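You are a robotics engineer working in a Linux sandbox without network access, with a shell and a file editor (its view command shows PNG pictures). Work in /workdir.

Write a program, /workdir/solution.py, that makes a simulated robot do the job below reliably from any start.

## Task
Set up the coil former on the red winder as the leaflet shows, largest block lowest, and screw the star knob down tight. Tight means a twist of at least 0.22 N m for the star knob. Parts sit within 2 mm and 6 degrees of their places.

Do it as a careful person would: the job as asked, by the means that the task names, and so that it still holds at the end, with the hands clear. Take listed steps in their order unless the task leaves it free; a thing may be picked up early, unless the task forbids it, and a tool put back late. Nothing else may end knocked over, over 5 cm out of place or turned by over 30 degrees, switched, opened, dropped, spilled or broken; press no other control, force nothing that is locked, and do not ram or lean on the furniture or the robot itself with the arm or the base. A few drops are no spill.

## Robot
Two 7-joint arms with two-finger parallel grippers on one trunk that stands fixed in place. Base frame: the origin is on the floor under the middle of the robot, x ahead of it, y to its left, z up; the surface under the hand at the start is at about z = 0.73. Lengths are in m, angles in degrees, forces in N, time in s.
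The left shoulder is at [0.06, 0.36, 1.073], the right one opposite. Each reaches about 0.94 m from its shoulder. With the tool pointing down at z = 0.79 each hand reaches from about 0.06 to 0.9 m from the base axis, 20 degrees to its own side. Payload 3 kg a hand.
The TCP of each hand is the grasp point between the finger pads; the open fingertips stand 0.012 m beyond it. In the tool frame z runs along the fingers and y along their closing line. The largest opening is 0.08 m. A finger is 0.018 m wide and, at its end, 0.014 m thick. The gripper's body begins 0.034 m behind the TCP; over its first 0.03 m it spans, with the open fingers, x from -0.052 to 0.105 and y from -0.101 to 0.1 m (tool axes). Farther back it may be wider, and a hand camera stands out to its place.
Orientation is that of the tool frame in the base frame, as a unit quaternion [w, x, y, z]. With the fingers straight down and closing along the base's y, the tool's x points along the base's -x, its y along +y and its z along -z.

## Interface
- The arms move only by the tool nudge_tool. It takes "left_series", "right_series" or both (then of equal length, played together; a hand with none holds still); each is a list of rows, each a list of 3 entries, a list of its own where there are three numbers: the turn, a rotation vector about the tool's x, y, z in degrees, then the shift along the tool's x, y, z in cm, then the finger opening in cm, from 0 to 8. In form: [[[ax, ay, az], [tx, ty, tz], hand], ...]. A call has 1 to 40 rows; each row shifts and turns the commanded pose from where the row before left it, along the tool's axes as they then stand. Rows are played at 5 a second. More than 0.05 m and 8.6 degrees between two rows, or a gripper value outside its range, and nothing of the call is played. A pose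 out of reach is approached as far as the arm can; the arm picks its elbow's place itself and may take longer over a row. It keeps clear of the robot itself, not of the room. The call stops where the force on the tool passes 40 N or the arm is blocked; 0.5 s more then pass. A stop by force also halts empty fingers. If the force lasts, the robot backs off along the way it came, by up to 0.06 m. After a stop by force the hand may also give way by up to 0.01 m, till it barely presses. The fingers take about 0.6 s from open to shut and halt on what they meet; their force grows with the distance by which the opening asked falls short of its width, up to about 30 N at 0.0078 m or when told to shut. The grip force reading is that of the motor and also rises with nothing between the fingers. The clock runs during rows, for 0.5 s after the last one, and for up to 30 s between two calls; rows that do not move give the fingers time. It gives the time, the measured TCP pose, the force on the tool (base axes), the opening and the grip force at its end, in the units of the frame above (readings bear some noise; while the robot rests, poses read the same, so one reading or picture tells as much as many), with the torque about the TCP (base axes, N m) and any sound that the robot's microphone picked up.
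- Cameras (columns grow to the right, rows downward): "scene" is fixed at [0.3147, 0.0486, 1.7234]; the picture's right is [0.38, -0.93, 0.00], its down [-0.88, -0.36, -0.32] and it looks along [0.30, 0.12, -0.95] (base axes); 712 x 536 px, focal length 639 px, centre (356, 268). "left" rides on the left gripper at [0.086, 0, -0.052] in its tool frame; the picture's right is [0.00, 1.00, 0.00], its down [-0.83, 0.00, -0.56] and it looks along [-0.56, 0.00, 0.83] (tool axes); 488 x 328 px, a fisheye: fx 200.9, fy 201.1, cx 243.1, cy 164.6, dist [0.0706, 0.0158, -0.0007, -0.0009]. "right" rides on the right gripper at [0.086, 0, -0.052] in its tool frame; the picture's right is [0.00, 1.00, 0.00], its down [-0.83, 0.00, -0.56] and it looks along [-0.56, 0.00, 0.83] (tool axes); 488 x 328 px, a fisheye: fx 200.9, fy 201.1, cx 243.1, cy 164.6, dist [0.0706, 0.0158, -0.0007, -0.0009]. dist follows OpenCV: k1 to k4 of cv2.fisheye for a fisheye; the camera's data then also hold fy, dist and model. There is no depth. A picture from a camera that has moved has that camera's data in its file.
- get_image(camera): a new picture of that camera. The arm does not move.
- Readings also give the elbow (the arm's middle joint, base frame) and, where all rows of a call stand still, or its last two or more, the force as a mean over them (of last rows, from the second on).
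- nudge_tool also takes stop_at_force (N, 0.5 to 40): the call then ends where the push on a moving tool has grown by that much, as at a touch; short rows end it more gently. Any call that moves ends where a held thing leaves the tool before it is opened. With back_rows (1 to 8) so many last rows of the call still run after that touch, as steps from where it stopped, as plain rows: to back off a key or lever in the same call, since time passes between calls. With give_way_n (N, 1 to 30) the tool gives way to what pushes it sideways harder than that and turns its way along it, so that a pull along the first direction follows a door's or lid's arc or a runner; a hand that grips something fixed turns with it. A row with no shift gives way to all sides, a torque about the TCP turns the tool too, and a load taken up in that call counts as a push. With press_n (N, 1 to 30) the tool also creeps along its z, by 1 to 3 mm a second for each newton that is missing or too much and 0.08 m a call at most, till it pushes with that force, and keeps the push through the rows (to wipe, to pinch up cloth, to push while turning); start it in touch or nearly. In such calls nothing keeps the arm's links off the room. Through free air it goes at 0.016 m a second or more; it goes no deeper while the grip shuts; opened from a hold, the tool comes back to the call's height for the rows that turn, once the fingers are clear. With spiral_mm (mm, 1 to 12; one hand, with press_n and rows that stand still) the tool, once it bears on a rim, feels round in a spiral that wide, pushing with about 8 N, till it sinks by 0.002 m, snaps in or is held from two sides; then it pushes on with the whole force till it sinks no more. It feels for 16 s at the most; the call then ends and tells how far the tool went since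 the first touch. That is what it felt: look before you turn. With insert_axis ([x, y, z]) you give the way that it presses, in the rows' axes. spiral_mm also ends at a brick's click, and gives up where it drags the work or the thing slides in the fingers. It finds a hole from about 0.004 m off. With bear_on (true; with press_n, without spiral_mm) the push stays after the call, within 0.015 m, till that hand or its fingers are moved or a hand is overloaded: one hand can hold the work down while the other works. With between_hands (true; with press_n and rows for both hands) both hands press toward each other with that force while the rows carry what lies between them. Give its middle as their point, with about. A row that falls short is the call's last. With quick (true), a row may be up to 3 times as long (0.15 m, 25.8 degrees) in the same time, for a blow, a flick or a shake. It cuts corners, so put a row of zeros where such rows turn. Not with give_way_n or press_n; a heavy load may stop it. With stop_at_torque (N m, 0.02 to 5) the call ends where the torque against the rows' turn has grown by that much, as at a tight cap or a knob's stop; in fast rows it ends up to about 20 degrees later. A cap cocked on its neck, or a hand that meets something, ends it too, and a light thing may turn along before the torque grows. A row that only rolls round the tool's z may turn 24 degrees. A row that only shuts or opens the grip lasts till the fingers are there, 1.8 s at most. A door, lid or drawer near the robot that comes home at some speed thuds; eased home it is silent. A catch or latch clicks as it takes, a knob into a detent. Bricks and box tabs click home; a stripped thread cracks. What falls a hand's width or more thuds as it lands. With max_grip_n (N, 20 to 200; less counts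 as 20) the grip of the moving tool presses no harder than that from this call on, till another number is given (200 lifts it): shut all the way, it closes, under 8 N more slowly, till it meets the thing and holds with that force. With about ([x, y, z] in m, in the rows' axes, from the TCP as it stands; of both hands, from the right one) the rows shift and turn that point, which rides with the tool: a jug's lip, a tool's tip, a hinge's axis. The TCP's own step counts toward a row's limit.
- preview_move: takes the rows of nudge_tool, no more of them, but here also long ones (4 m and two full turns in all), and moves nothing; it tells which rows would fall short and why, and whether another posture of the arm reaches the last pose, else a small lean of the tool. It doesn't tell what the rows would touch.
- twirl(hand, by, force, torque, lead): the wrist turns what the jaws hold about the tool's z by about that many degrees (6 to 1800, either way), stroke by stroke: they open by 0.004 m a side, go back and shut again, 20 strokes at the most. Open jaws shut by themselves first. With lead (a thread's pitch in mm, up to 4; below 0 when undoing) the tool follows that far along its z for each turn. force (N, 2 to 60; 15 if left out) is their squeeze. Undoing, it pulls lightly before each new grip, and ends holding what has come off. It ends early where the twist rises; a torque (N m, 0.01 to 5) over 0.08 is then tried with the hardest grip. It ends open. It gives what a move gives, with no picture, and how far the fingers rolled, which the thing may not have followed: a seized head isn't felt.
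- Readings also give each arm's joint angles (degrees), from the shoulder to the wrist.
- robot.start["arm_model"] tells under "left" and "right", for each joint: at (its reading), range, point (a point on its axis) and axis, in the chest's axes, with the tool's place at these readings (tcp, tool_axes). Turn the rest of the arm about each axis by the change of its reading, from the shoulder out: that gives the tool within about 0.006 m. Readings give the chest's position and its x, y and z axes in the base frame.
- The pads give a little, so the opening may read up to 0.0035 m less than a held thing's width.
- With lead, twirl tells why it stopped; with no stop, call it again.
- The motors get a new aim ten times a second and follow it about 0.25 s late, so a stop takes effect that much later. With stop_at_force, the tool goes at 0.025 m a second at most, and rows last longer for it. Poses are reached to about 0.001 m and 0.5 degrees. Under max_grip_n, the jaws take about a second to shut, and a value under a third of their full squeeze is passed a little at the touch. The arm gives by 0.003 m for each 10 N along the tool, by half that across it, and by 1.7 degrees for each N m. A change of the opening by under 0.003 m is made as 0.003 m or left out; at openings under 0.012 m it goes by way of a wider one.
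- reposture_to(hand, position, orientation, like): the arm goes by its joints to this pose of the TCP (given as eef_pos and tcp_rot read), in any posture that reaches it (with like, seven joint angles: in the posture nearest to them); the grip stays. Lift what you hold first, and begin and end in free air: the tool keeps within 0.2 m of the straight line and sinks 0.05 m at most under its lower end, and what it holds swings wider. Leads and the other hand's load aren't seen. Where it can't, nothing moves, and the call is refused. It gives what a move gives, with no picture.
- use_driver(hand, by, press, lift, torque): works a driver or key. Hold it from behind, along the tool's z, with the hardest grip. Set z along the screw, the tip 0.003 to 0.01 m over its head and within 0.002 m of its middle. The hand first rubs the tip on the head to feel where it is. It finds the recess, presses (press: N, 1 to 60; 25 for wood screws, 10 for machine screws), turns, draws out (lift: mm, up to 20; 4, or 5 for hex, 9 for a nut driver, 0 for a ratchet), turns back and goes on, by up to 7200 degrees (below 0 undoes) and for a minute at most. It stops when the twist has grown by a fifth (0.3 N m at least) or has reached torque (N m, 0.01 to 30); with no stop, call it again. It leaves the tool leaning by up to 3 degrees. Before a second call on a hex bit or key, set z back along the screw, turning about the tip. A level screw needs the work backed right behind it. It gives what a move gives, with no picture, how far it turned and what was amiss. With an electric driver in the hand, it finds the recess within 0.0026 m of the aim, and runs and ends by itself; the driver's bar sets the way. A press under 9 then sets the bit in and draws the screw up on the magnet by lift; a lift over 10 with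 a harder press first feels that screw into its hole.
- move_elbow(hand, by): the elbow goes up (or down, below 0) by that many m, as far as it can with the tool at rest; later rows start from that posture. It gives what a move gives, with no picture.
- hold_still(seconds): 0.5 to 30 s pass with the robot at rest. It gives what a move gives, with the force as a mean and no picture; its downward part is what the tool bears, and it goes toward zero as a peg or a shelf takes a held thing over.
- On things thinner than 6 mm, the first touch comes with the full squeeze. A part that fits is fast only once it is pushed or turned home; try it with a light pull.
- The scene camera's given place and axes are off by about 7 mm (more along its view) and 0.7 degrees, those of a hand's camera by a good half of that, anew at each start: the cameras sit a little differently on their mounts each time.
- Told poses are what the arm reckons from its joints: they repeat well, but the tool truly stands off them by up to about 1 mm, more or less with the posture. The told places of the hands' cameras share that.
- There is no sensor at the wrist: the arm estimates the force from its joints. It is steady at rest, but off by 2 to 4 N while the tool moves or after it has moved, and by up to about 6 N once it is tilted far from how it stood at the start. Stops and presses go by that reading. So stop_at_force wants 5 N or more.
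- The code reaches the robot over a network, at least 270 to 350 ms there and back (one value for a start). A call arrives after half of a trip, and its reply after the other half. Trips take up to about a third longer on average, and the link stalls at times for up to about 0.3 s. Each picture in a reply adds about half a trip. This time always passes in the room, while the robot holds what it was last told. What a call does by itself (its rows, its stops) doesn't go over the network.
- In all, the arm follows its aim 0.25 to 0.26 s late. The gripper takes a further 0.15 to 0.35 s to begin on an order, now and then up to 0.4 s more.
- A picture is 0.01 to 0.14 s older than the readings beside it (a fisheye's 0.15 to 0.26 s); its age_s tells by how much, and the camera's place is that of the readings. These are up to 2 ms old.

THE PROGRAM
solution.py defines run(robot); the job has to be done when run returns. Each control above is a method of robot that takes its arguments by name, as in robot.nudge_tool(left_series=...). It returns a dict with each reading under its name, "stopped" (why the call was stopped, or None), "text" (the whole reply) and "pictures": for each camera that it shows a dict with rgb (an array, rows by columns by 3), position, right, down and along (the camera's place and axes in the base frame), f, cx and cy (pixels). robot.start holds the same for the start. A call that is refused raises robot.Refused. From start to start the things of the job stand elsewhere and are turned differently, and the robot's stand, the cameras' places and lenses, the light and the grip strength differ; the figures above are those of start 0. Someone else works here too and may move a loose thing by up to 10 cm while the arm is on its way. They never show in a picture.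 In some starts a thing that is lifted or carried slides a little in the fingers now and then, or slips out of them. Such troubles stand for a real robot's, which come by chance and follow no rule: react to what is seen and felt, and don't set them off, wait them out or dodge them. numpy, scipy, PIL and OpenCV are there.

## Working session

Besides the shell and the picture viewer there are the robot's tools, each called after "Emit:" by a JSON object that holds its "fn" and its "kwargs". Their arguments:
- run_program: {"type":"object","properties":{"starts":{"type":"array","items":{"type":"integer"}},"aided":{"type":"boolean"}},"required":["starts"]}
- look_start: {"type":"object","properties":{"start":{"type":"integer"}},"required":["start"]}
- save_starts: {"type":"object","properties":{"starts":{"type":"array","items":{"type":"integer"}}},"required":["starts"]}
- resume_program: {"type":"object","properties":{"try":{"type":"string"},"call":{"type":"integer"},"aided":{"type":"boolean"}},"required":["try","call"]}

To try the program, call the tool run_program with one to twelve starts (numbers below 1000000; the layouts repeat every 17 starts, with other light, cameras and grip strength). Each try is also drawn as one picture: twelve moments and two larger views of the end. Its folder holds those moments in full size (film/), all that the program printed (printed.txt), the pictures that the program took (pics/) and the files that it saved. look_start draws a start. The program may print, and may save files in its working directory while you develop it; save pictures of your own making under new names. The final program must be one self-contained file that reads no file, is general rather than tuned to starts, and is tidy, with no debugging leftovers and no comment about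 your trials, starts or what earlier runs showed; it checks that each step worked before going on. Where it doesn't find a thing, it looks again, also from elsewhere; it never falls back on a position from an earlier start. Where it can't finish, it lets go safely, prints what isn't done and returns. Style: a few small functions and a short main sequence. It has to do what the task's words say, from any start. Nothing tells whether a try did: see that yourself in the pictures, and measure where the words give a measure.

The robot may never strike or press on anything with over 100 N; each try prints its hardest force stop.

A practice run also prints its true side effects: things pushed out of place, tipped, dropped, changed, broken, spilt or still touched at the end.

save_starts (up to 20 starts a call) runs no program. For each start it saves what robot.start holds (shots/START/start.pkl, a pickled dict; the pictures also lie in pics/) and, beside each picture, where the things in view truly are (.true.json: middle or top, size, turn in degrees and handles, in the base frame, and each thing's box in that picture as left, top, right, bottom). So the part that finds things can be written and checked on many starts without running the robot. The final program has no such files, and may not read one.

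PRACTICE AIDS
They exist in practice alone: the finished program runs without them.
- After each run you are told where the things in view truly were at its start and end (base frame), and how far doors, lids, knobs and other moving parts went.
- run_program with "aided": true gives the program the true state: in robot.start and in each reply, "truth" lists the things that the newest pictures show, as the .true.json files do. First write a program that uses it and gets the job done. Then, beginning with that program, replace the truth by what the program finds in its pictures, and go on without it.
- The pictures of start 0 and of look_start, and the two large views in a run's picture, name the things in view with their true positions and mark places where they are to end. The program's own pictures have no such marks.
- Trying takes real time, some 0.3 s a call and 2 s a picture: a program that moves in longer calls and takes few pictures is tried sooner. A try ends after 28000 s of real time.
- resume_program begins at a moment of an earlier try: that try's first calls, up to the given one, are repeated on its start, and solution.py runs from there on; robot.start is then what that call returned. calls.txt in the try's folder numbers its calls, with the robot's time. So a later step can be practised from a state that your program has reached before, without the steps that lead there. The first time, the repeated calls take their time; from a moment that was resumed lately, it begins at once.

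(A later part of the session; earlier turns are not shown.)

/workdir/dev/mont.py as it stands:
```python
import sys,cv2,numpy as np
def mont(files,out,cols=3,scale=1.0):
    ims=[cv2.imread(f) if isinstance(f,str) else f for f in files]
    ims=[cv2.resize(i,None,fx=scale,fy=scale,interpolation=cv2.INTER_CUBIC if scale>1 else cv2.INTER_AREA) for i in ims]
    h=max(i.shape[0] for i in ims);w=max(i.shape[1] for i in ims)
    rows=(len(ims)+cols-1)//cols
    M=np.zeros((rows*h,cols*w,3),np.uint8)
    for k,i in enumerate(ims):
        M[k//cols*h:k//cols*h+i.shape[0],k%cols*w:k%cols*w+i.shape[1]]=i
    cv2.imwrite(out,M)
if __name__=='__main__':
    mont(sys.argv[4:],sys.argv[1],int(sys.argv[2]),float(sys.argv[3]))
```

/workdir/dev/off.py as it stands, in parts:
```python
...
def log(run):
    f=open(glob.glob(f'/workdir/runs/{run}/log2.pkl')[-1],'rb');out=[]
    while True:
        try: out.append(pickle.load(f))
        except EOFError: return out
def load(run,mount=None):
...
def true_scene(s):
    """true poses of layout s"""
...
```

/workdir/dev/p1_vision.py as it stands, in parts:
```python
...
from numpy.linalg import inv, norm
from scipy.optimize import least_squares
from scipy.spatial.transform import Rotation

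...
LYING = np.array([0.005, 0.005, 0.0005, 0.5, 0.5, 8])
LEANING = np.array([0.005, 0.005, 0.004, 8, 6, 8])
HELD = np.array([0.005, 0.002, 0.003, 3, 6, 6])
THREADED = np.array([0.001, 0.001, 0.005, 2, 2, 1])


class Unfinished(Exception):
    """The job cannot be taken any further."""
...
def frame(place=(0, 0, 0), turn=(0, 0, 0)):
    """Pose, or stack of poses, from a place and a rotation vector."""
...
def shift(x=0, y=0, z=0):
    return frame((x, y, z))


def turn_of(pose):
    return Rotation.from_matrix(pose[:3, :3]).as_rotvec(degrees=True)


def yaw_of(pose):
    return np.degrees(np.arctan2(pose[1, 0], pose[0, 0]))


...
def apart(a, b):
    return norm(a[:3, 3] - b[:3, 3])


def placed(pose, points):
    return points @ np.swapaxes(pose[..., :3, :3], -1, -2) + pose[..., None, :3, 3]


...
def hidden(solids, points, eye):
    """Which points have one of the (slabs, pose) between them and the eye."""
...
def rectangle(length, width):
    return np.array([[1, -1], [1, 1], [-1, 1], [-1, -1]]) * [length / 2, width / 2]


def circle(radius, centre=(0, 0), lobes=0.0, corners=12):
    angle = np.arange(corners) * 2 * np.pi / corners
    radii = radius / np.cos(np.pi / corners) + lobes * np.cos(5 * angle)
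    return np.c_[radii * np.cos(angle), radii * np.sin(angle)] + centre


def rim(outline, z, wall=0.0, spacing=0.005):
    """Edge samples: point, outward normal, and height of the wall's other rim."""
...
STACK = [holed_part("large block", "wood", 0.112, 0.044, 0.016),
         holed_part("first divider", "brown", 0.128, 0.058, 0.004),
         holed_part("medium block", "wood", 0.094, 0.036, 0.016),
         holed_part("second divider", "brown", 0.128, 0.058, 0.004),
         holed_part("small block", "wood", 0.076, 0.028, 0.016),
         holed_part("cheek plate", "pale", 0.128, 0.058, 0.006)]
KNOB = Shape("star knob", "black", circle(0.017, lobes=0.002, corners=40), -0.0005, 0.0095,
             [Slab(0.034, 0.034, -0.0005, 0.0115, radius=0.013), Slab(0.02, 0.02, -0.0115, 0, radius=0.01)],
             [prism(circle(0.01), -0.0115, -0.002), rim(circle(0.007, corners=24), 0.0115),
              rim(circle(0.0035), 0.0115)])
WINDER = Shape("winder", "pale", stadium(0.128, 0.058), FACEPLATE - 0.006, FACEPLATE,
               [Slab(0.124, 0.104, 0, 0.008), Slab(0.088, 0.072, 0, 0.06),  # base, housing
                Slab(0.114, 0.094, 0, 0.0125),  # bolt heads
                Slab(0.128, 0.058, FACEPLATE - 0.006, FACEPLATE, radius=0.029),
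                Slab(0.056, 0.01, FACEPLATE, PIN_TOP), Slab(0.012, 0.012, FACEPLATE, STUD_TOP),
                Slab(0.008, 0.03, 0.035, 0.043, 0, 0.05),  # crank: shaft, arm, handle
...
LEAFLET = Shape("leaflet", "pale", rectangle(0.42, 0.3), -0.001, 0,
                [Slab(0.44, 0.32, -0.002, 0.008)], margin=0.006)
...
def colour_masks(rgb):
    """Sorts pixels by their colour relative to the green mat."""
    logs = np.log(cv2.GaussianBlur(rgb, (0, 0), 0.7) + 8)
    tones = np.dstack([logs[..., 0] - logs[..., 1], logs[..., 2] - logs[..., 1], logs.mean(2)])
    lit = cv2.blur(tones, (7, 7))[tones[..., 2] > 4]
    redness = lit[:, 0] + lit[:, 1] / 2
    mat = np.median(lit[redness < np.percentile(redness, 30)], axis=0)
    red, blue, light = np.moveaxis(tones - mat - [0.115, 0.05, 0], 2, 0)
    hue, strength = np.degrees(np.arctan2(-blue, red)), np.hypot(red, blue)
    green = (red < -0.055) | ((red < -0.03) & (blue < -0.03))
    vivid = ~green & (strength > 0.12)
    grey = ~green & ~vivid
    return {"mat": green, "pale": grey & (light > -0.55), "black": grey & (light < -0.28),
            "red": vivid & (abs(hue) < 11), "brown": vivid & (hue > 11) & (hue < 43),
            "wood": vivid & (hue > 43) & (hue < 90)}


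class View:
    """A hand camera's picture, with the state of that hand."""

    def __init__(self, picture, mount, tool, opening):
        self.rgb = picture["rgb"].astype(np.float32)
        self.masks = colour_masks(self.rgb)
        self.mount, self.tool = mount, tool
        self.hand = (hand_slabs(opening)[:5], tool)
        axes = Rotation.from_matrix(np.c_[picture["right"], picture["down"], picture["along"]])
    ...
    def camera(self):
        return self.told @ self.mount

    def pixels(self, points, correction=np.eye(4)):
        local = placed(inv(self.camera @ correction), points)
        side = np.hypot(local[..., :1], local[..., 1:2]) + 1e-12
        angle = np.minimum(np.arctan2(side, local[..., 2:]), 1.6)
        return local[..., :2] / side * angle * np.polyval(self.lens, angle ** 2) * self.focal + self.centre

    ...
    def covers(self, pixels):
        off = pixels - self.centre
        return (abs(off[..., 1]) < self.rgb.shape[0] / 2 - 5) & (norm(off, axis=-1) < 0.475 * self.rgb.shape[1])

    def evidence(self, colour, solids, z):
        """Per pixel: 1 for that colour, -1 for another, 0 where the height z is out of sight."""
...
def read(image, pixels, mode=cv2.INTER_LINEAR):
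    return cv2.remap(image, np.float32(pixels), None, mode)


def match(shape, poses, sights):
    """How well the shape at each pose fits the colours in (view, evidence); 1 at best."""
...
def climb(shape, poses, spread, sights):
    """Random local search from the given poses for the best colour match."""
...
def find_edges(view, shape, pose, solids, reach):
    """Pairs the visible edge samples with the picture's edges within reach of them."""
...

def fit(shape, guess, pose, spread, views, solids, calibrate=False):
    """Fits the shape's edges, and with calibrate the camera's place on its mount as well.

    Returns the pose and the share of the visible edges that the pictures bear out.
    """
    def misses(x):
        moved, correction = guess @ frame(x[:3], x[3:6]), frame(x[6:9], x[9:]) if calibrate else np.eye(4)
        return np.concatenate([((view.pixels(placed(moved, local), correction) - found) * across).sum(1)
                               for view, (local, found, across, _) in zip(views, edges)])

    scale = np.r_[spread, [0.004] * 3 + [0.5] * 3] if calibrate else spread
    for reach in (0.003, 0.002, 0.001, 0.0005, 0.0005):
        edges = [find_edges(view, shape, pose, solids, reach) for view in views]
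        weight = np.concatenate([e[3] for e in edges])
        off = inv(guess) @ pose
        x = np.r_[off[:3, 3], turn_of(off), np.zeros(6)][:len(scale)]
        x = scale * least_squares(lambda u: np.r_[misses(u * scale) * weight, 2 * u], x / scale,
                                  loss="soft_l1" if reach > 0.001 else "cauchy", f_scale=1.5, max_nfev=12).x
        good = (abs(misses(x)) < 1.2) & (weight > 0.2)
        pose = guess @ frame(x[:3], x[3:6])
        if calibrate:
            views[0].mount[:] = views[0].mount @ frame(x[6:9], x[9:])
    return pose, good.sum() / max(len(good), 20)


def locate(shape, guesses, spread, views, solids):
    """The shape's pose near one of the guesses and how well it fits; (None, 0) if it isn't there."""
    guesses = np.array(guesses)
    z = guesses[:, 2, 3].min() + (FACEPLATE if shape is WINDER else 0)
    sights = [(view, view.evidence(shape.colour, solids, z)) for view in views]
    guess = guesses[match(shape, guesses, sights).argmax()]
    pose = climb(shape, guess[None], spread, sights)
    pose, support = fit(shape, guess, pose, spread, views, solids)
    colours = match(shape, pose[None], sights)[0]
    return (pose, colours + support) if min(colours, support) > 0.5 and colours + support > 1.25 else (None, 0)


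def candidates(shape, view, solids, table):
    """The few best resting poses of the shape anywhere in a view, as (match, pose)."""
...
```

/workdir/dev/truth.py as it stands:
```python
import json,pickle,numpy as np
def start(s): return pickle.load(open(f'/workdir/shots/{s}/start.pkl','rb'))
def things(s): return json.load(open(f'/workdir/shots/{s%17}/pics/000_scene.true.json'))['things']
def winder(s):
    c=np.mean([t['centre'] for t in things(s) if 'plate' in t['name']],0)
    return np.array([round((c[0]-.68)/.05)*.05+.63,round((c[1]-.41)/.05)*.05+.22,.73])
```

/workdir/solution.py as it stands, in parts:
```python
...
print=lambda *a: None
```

View /workdir/dev/m1.png

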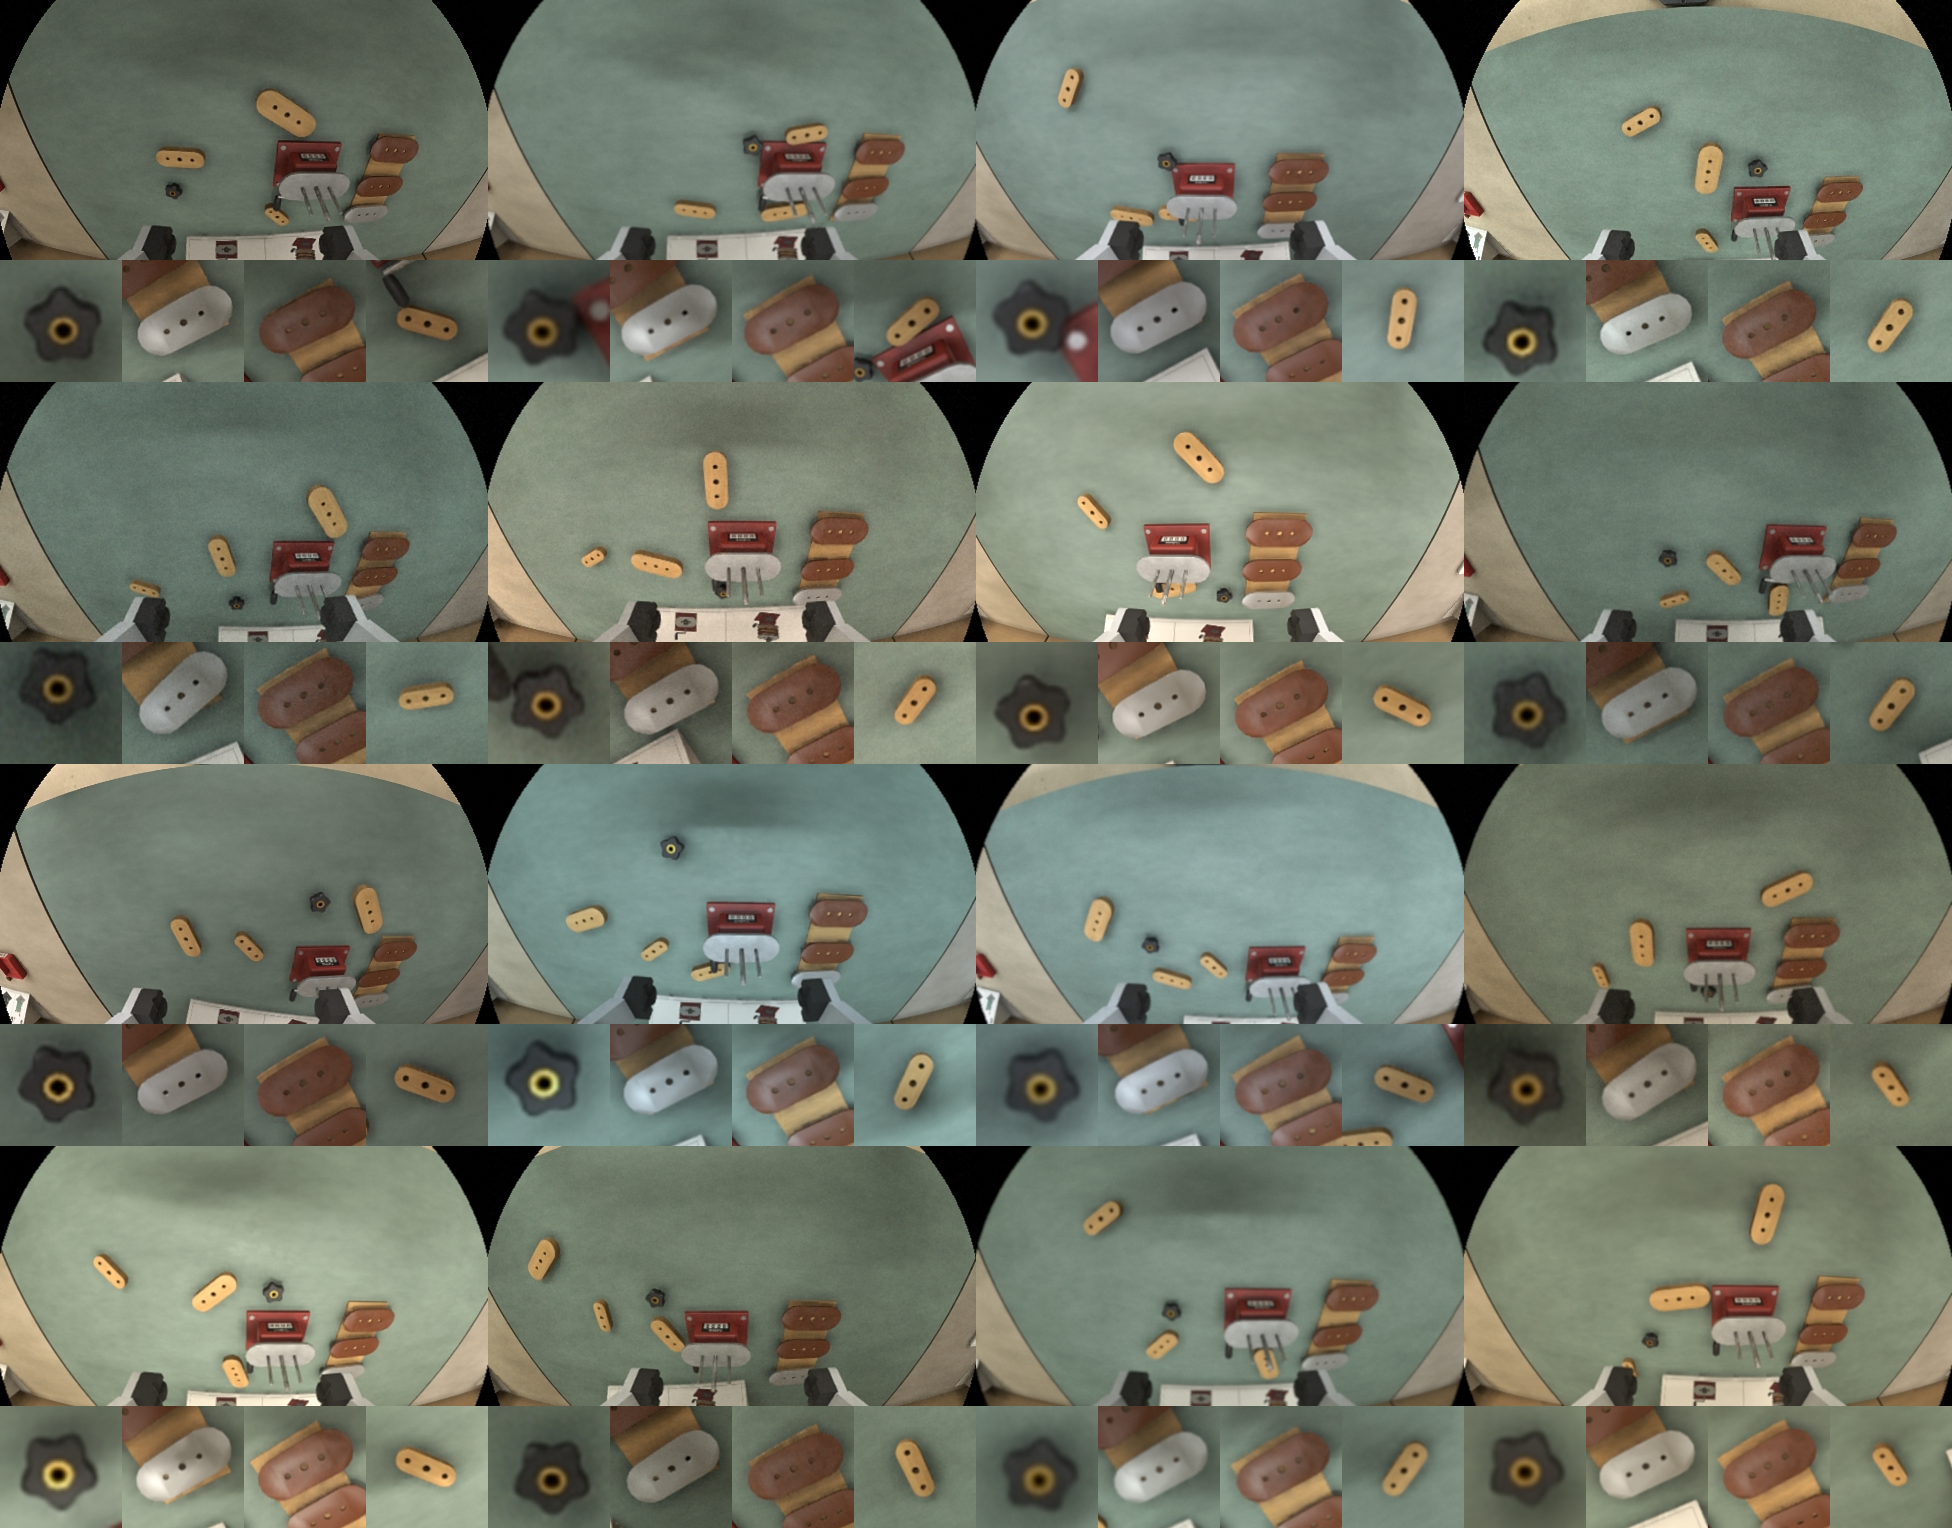

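```bash
cd /workdir/dev && python3 - <<'E'
import re
s=open('p1_vision.py').read()
a=s.index('def fit(');b=s.index('def locate(')
s=s[:a]+'''def fit(shape, guess, pose, spread, views, solids, calibrate=False):
    """Fits the shape's edges, and with calibrate the camera's place on its mount as well.

    Returns the pose and the share of the visible edges that the pictures bear out.
    """
    def misses(x):
        moved, correction = guess @ frame(x[:, :3], x[:, 3:6]), frame(x[:, 6:9], x[:, 9:])
        return np.hstack([((view.pixels(placed(moved, local), correction) - found) * across).sum(2)
                          for view, (local, found, across, _) in zip(views, edges)])

    scale, off = np.r_[spread, MOUNTED * calibrate] + 1e-12, inv(guess) @ pose
    x = np.r_[off[:3, 3], turn_of(off), np.zeros(6)]
    for reach in (0.003, 0.002, 0.001, 0.0005, 0.0005):
        edges = [find_edges(view, shape, pose, solids, reach) for view in views]
        weight = np.concatenate([e[3] for e in edges])
        for _ in range(4):
            miss, *nudged = misses(x + 0.01 * np.r_[np.zeros((1, 12)), np.diag(scale)])
            trust = weight / np.hypot(1, miss * weight / (1 + 1000 * reach))
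            slopes = ((nudged - miss) / 0.01 * trust).T
            x -= scale * np.linalg.solve(slopes.T @ slopes + 4 * np.eye(12), slopes.T @ (miss * trust) + 4 * x / scale)
        pose = guess @ frame(x[:3], x[3:6])
        views[0].mount[:], x[6:] = views[0].mount @ frame(x[6:9], x[9:]), 0
    return pose, ((abs(miss) < 1.2) & (weight > 0.2)).sum() / max(len(miss), 20)


'''+s[b:]
s=s.replace("THREADED = np.array([0.001, 0.001, 0.005, 2, 2, 1])\n","THREADED = np.array([0.001, 0.001, 0.005, 2, 2, 1])\nBOLTED = np.array([0.01, 0.01, 0.01, 0.02, 0.02, 5])\nMOUNTED = np.array([0.004, 0.004, 0.004, 0.5, 0.5, 0.5])\n")
s=s.replace("from scipy.optimize import least_squares\n","")
open('p1_vision.py','w').write(s)
E
cat > t11.py <<'E'
from off import *
M={}
for s in range(17,34):
    V=load(f'01[12]_start{s}');T=true_scene(s);W=T[WINDER];t=time.time()
    for k in range(2): W,sup=fit(WINDER,W,W,BOLTED,V[4:10],[],True)
    c=inv(V[5].tool)@V[5].camera
    print(s,(W-T[WINDER])[:3,3]*1000,round(yaw_of(W),2),round(sup,2),V[0].mount[:3,3]*1000,turn_of(V[0].mount),c[:3,3]*1000,round(time.time()-t,2))
    M[s]=V[0].mount,W
pickle.dump(M,open('mounts.pkl','wb'))
E
python3 t11.py
cat > t12.py <<'E'
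from off import *
M=pickle.load(open('mounts.pkl','rb'))
def tones(rgb):
    logs = np.log(cv2.GaussianBlur(rgb, (0, 0), 0.7) + 8)
    tones = np.dstack([logs[..., 0] - logs[..., 1], logs[..., 2] - logs[..., 1], logs.mean(2)])
    lit = cv2.blur(tones, (7, 7))[tones[..., 2] > 4]
    redness = lit[:, 0] + lit[:, 1] / 2
    mat = np.median(lit[redness < np.percentile(redness, 30)], axis=0)
    return tones-mat,mat
D={};rng=np.random.default_rng(0)
for s in range(17,34):
    V=load(f'01[12]_start{s}',M[s][0]);T=true_scene(s);E={}
    for v in V:
        t,mat=tones(v.rgb)
        for sh,p in T.items():
            P={sh.name if sh in(WINDER,LEAFLET) else sh.colour:sh.probes[:30]*[.85,.8,0]+[0,0,sh.top+.0021]}
            if sh is KNOB: P['shade']=sh.probes[60:]*[1.15,1.15,1]
            if sh is STACK[2]: P['mat']=sh.probes[60:]*[1.6,2.5,1]
            if sh is WINDER: P['red']=rim(rectangle(.11,.09),.013,spacing=.015)[:,:3]
            for k,q in P.items():
                q=placed(p,q);u=v.pixels(q)
                ok=v.covers(u)&~hidden([v.hand]+[(a.slabs,b) for a,b in T.items() if a is not LEAFLET],q,v.camera[:3,3])&(norm(q-v.camera[:3,3],axis=1)<.45)
                E.setdefault(k,[]).append(read(t,u[None])[0][ok])
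    E={k:np.vstack(e) for k,e in E.items()}
    print(s,mat,*[f"{k} {np.median(E[k],0)}" for k in('pale','black','shade')])
    for k,e in E.items(): D.setdefault(k,[]).append(e)
C={'wood':(0,170,220),'brown':(20,60,120),'pale':(255,120,0),'winder':(255,200,0),'leaflet':(255,0,255),'black':(0,0,0),'shade':(0,130,0),'mat':(0,230,0),'red':(0,0,255)}
im=[np.full((650,650,3),255,np.uint8) for _ in range(3)]
maps=[(lambda e:((e[0]+.2)*450,(.4-e[1])*450)),(lambda e:((e[0]+.15)*1200,(.25-e[1])*1200)),(lambda e:((e[0]+e[1]+.2)*900,(1-e[2])*300))]
for g in np.arange(-1,1.5,.1):
    for i,f in enumerate(maps):
        x,y=f([g,g,g] if i<2 else [g,0,g]);c=(0,0,0) if abs(g)<.01 else (210,210,210)
        cv2.line(im[i],(int(x),0),(int(x),650),c);cv2.line(im[i],(0,int(y)),(650,int(y)),c)
pts=[(k,e) for k in D for e in rng.permutation(np.vstack(D[k]))[:2500]]
for j in rng.permutation(len(pts)):
    k,e=pts[j]
    for i,f in enumerate(maps): cv2.circle(im[i],tuple(map(int,f(e))),1,C[k],-1)
mont(im,'m1.png',3,1)
E
python3 t12.py
```

```text
17 [-1.31 -0.9  -2.1 ] -90.1 0.97 [-2.14 -3.24 -0.18] [-0.29 -0.06 -0.1 ] [ 88.49  -2.18 -50.12] 0.16
18 [-0.42 -0.41 -1.04] -90.16 0.94 [ 2.03 -2.42  1.5 ] [-0.21  0.16  0.04] [ 87.68   1.74 -48.92] 0.15
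19 [-0.16  0.08 -0.99] -90.09 0.99 [1.36 1.28 1.71] [-0.09  0.19 -0.12] [ 84.77   1.83 -51.16] 0.15
20 [ 0.02 -0.02 -0.52] -89.99 0.96 [ 2.54 -5.51 -3.22] [-0.04 -0.18  0.03] [ 92.56   2.58 -50.96] 0.15
21 [-0.92 -0.56 -1.11] -89.92 0.69 [ 0.38 20.69  5.74] [ 3.83 -0.21  0.19] [ 67.44   0.14 -57.17] 0.15
22 [-0.67  0.57 -1.97] -90.0 1.0 [-0.53 -0.28 -2.43] [-0.52  0.37 -0.08] [ 88.41  -0.07 -53.44] 0.15
23 [-0.75  0.48 -1.51] -90.08 0.98 [ 1.32 -4.84 -5.28] [-0.43 -0.12 -0.08] [ 93.5    1.09 -53.26] 0.15
24 [ 0.03  0.29 -0.97] -90.01 0.99 [-0.07 -4.06 -0.15] [-0.48 -0.06 -0.16] [ 90.22   0.47 -49.01] 0.16
25 [-1.21  0.19 -1.85] -90.12 1.0 [ 3.4  -0.87  3.04] [-0.23 -0.59  0.19] [ 85.41   2.91 -48.5 ] 0.15
26 [-0.26  0.5  -1.38] -89.91 0.99 [ 1.91  2.82 -3.17] [-0.42  0.2  -0.63] [ 86.25   2.33 -55.51] 0.15
27 [-0.51  0.5  -0.77] -90.01 0.99 [-0.91  0.93 -1.16] [-0.24 -0.22  0.01] [ 86.42  -1.17 -53.1 ] 0.15
28 [ 0.    0.14 -1.07] -90.07 0.96 [-1.42  0.18  5.96] [-0.06 -0.01  0.33] [ 82.55  -0.98 -46.72] 0.15
29 [ 0.13  1.   -1.37] -89.98 0.97 [ 0.4  -2.41  3.85] [-0.41  0.36 -0.31] [ 86.7    0.66 -46.6 ] 0.15
30 [ 0.56 -0.16 -0.01] -89.7 0.99 [-1.5  -0.87 -2.83] [-0.14  0.1  -0.2 ] [ 88.51  -1.21 -53.74] 0.15
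31 [-0.72  0.44 -1.27] -89.96 0.97 [-2.19 -2.02 -2.1 ] [0.12 0.17 0.15] [ 89.44  -2.56 -52.17] 0.14
32 [-0.74 -0.01 -1.54] -89.63 0.98 [-0.7   0.27 -2.38] [-0.15  0.32 -0.28] [ 87.11  -0.25 -54.32] 0.14
33 [-0.03  0.1  -0.82] -90.01 0.95 [ 2.35 -2.63 -5.97] [-0.15 -0.09 -0.1 ] [ 92.08   1.96 -55.01] 0.14
17 [-0.09 -0.13  4.71] pale [0.12 0.07 0.25] black [ 0.12  0.03 -0.64] shade [ 0.01  0.01 -0.22]
18 [-0.12 -0.1   4.77] pale [0.12 0.06 0.2 ] black [ 0.12  0.05 -0.66] shade [ 0.02  0.02 -0.27]
19 [-0.13 -0.06  4.95] pale [0.13 0.05 0.15] black [ 0.12  0.06 -0.61] shade [ 0.02  0.02 -0.24]
20 [-0.14 -0.1   4.93] pale [0.12 0.06 0.21] black [ 0.11  0.06 -0.67] shade [ 0.02  0.02 -0.3 ]
21 [-0.14 -0.1   4.82] pale [0.12 0.04 0.11] black [ 0.04  0.   -0.28] shade [ 0.01  0.   -0.17]
22 [-0.06 -0.14  4.98] pale [0.12 0.07 0.22] black [ 0.11  0.03 -0.53] shade [ 0.01  0.01 -0.25]
23 [-0.07 -0.14  4.86] pale [0.12 0.06 0.21] black [ 0.12  0.04 -0.62] shade [ 0.01  0.01 -0.23]
24 [-0.13 -0.11  4.7 ] pale [0.12 0.06 0.2 ] black [ 0.12  0.04 -0.64] shade [ 0.01  0.01 -0.19]
25 [-0.09 -0.1   4.76] pale [0.13 0.05 0.15] black [ 0.12  0.05 -0.52] shade [ 0.02  0.02 -0.21]
26 [-0.2  -0.04  4.86] pale [0.12 0.07 0.26] black [ 0.11  0.07 -0.57] shade [ 0.01  0.01 -0.17]
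27 [-0.17 -0.04  4.97] pale [0.12 0.06 0.25] black [ 0.11  0.04 -0.6 ] shade [ 0.01  0.01 -0.21]
28 [-0.07 -0.17  4.77] pale [0.12 0.07 0.23] black [ 0.12  0.04 -0.65] shade [ 0.01  0.01 -0.25]
29 [-0.08 -0.16  4.96] pale [0.11 0.07 0.26] black [ 0.11  0.06 -0.55] shade [ 0.01  0.02 -0.2 ]
30 [-0.11 -0.15  4.83] pale [0.13 0.04 0.11] black [ 0.12  0.06 -0.59] shade [ 0.02  0.02 -0.25]
31 [-0.13 -0.12  4.81] pale [0.11 0.07 0.26] black [ 0.11  0.04 -0.56] shade [ 0.01  0.01 -0.17]
32 [-0.07 -0.18  4.92] pale [0.11 0.07 0.21] black [ 0.12  0.03 -0.63] shade [ 0.01  0.01 -0.19]
33 [-0.08 -0.13  4.94] pale [0.12 0.06 0.19] black [ 0.12  0.04 -0.64] shade [ 0.01  0.02 -0.24]
```

View /workdir/dev/m1.png

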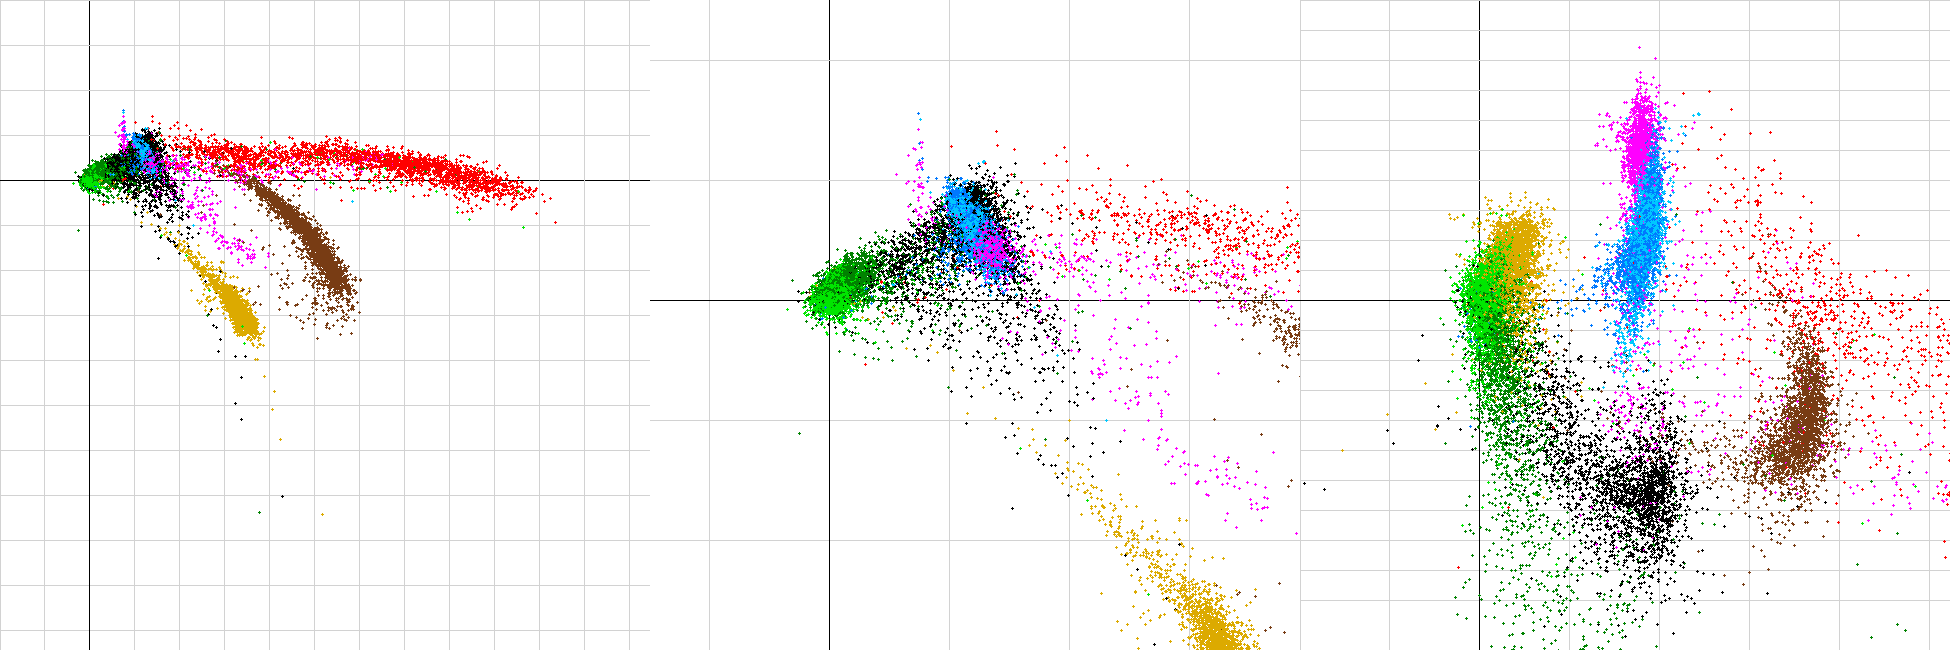

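```bash
cd /workdir/dev && python3 - <<'E'
s=open('p1_vision.py').read()
a=s.index('    red, blue, light = np.moveaxis');b=s.index('class View')
s=s[:a]+'''    red, blue, light = np.moveaxis(tones - mat - [0.115, 0.055, 0], 2, 0)
    hue, strength = np.degrees(np.arctan2(-blue, red)), np.hypot(red, blue)
    green = (red < -0.055) | ((red < -0.03) & (blue < -0.03))
    vivid = ~green & (strength > 0.12)
    shade = cv2.blur(light * green, (41, 41)) / (cv2.blur(1.0 * green, (41, 41)) + 0.05)
    return {"mat": green, "pale": ~green & ~vivid & (light > -0.55),
            "black": ~vivid & (light - shade < np.minimum(1.5 * (red + blue) - 0.1, -0.2)),
            "red": vivid & (abs(hue) < 9), "brown": vivid & (hue > 9) & (hue < 43),
            "wood": vivid & (hue > 43) & (hue < 90)}


'''+s[b:]
s=s.replace("rim(circle(0.0035), 0.0115)])","rim(circle(0.0035), 0.0115)], margin=0.003)")
s=s.replace('''    x = np.r_[off[:3, 3], turn_of(off), np.zeros(6)]
''','''    x = np.r_[off[:3, 3], turn_of(off), np.zeros(6)]
''')
open('p1_vision.py','w').write(s)
E
cat > t11.py <<'E'
from off import *
M={}
for s in range(17,34):
    V=load(f'01[12]_start{s}');T=true_scene(s);t=time.time();tr=[];m=V[0].mount
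    G=T[WINDER]@shift(.004,-.003,.002)
    for o in product((-.003,.003),repeat=3):
        m[:]=frame(o);W,sup=fit(WINDER,G,G,BOLTED,V[4:10],[],True);tr.append((sup,W,m.copy()))
    sup,W,m[:]=max(tr,key=lambda t:t[0])
    c=inv(V[5].tool)@V[5].camera
    print(s,(W-T[WINDER])[:3,3]*1000,round(yaw_of(W),2),np.array([t[0] for t in tr]),round(time.time()-t,2))
    M[s]=V[0].mount,W
pickle.dump(M,open('mounts.pkl','wb'))
E
python3 t11.py
cat > t13.py <<'E'
from off import *
from multiprocessing import Pool
M=pickle.load(open('mounts.pkl','rb'))
def job(s):
    V=load(f'01[12]_start{s}',M[s][0]);T=true_scene(s);W=M[s][1];sol=[(WINDER.slabs,W)];out=[]
    for i in [0,1,2,3,4,9,11,14,16]:
        v=V[i]
        for sh in [LEAFLET,*STACK[:3],*STACK[4:],KNOB]:
            t=time.time()
            for c,g in candidates(sh,v,sol,W[2,3]):
                spread=LEANING if sh is LEAFLET else LYING
                si=[(v,v.evidence(sh.colour,sol,g[2,3]))]
                p=climb(sh,g[None],spread,si);m0=match(sh,p[None],si)[0]
                p,sup=fit(sh,g,p,spread,[v],sol);m=match(sh,p[None],si)[0]
                err=min(apart(p,q) for a,q in T.items() if a.colour==sh.colour and a.length==sh.length) if sh in T else 0
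                out.append((s,i,sh.name,c,m0,m,sup,err,apart(p,v.camera),p))
    return out
t=time.time()
R=sum(Pool(2).map(job,range(17,34)),[]);print(time.time()-t)
pickle.dump(R,open('det.pkl','wb'))
ims=[]
for n in dict.fromkeys(r[2] for r in R):
    im=np.full((420,420,3),255,np.uint8);cv2.putText(im,n,(5,415),0,.6,(0,0,0))
    for g in range(11): cv2.line(im,(g*40,0),(g*40,400),(200,)*3);cv2.line(im,(0,g*40),(400,g*40),(200,)*3)
    for r in R:
        k=3 if n=='leaflet' else 1
        if r[2]==n: cv2.circle(im,(int(r[5]*400),int(400-r[6]*400)),2,(0,170,0) if r[7]<.004*k else (0,170,255) if r[7]<.012*k else (0,0,255),-1 if r[8]<.35 else 1)
    ims.append(im)
mont(ims,'m1.png',4,1)
E
OMP_NUM_THREADS=1 python3 t13.py
```

```text
17 [-1.31 -0.9  -2.09] -90.09 [0.97 0.97 0.97 0.69 0.52 0.87 0.63 0.53] 0.61
18 [-0.41 -0.42 -1.02] -90.17 [0.59 0.91 0.71 0.56 0.95 0.95 0.95 0.84] 0.61
19 [-0.16  0.08 -0.98] -90.09 [0.61 0.59 0.99 0.98 0.57 0.58 0.99 0.99] 0.6
20 [ 0.01 -0.02 -0.53] -90.0 [0.74 0.77 0.71 0.65 0.96 0.74 0.73 0.63] 0.61
21 [-3.93 -3.05 -1.36] -93.79 [0.52 0.57 0.69 0.67 0.51 0.52 0.64 0.72] 0.62
22 [-0.67  0.57 -1.99] -90.0 [0.77 0.78 1.   0.78 0.73 0.74 1.   0.87] 0.6
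23 [-0.76  0.49 -1.66] -90.09 [0.98 0.95 0.68 0.63 0.98 0.99 0.7  0.52] 0.62
24 [ 0.02  0.28 -0.97] -90.01 [0.96 0.99 0.7  0.7  0.57 0.68 0.6  0.59] 0.61
25 [-1.21  0.2  -1.85] -90.13 [0.9  0.88 1.   1.   0.9  0.99 1.   1.  ] 0.59
26 [-0.26  0.5  -1.41] -89.92 [0.63 0.63 0.95 0.99 0.53 0.59 0.99 0.99] 0.59
27 [-0.51  0.5  -0.8 ] -89.99 [0.97 0.98 0.99 0.99 0.5  0.49 0.81 0.47] 0.59
28 [-0.01  0.15 -1.08] -90.08 [0.62 0.66 0.96 0.96 0.58 0.57 0.56 0.58] 0.58
29 [ 0.1   1.   -1.47] -90.0 [0.61 0.63 0.75 0.64 0.68 0.61 0.98 0.69] 0.57
30 [ 0.54 -0.17 -0.04] -89.68 [0.85 0.98 0.71 0.69 0.57 0.57 0.57 0.6 ] 0.57
31 [-0.73  0.41 -1.25] -89.95 [0.96 0.97 0.57 0.55 0.78 0.53 0.45 0.43] 0.57
32 [-0.74 -0.01 -1.53] -89.63 [0.66 0.98 0.98 0.97 0.49 0.85 0.95 0.65] 0.58
33 [-0.02  0.1  -0.89] -89.99 [0.95 0.66 0.64 0.55 0.95 0.95 0.62 0.46] 0.58
329.5609200000763
```

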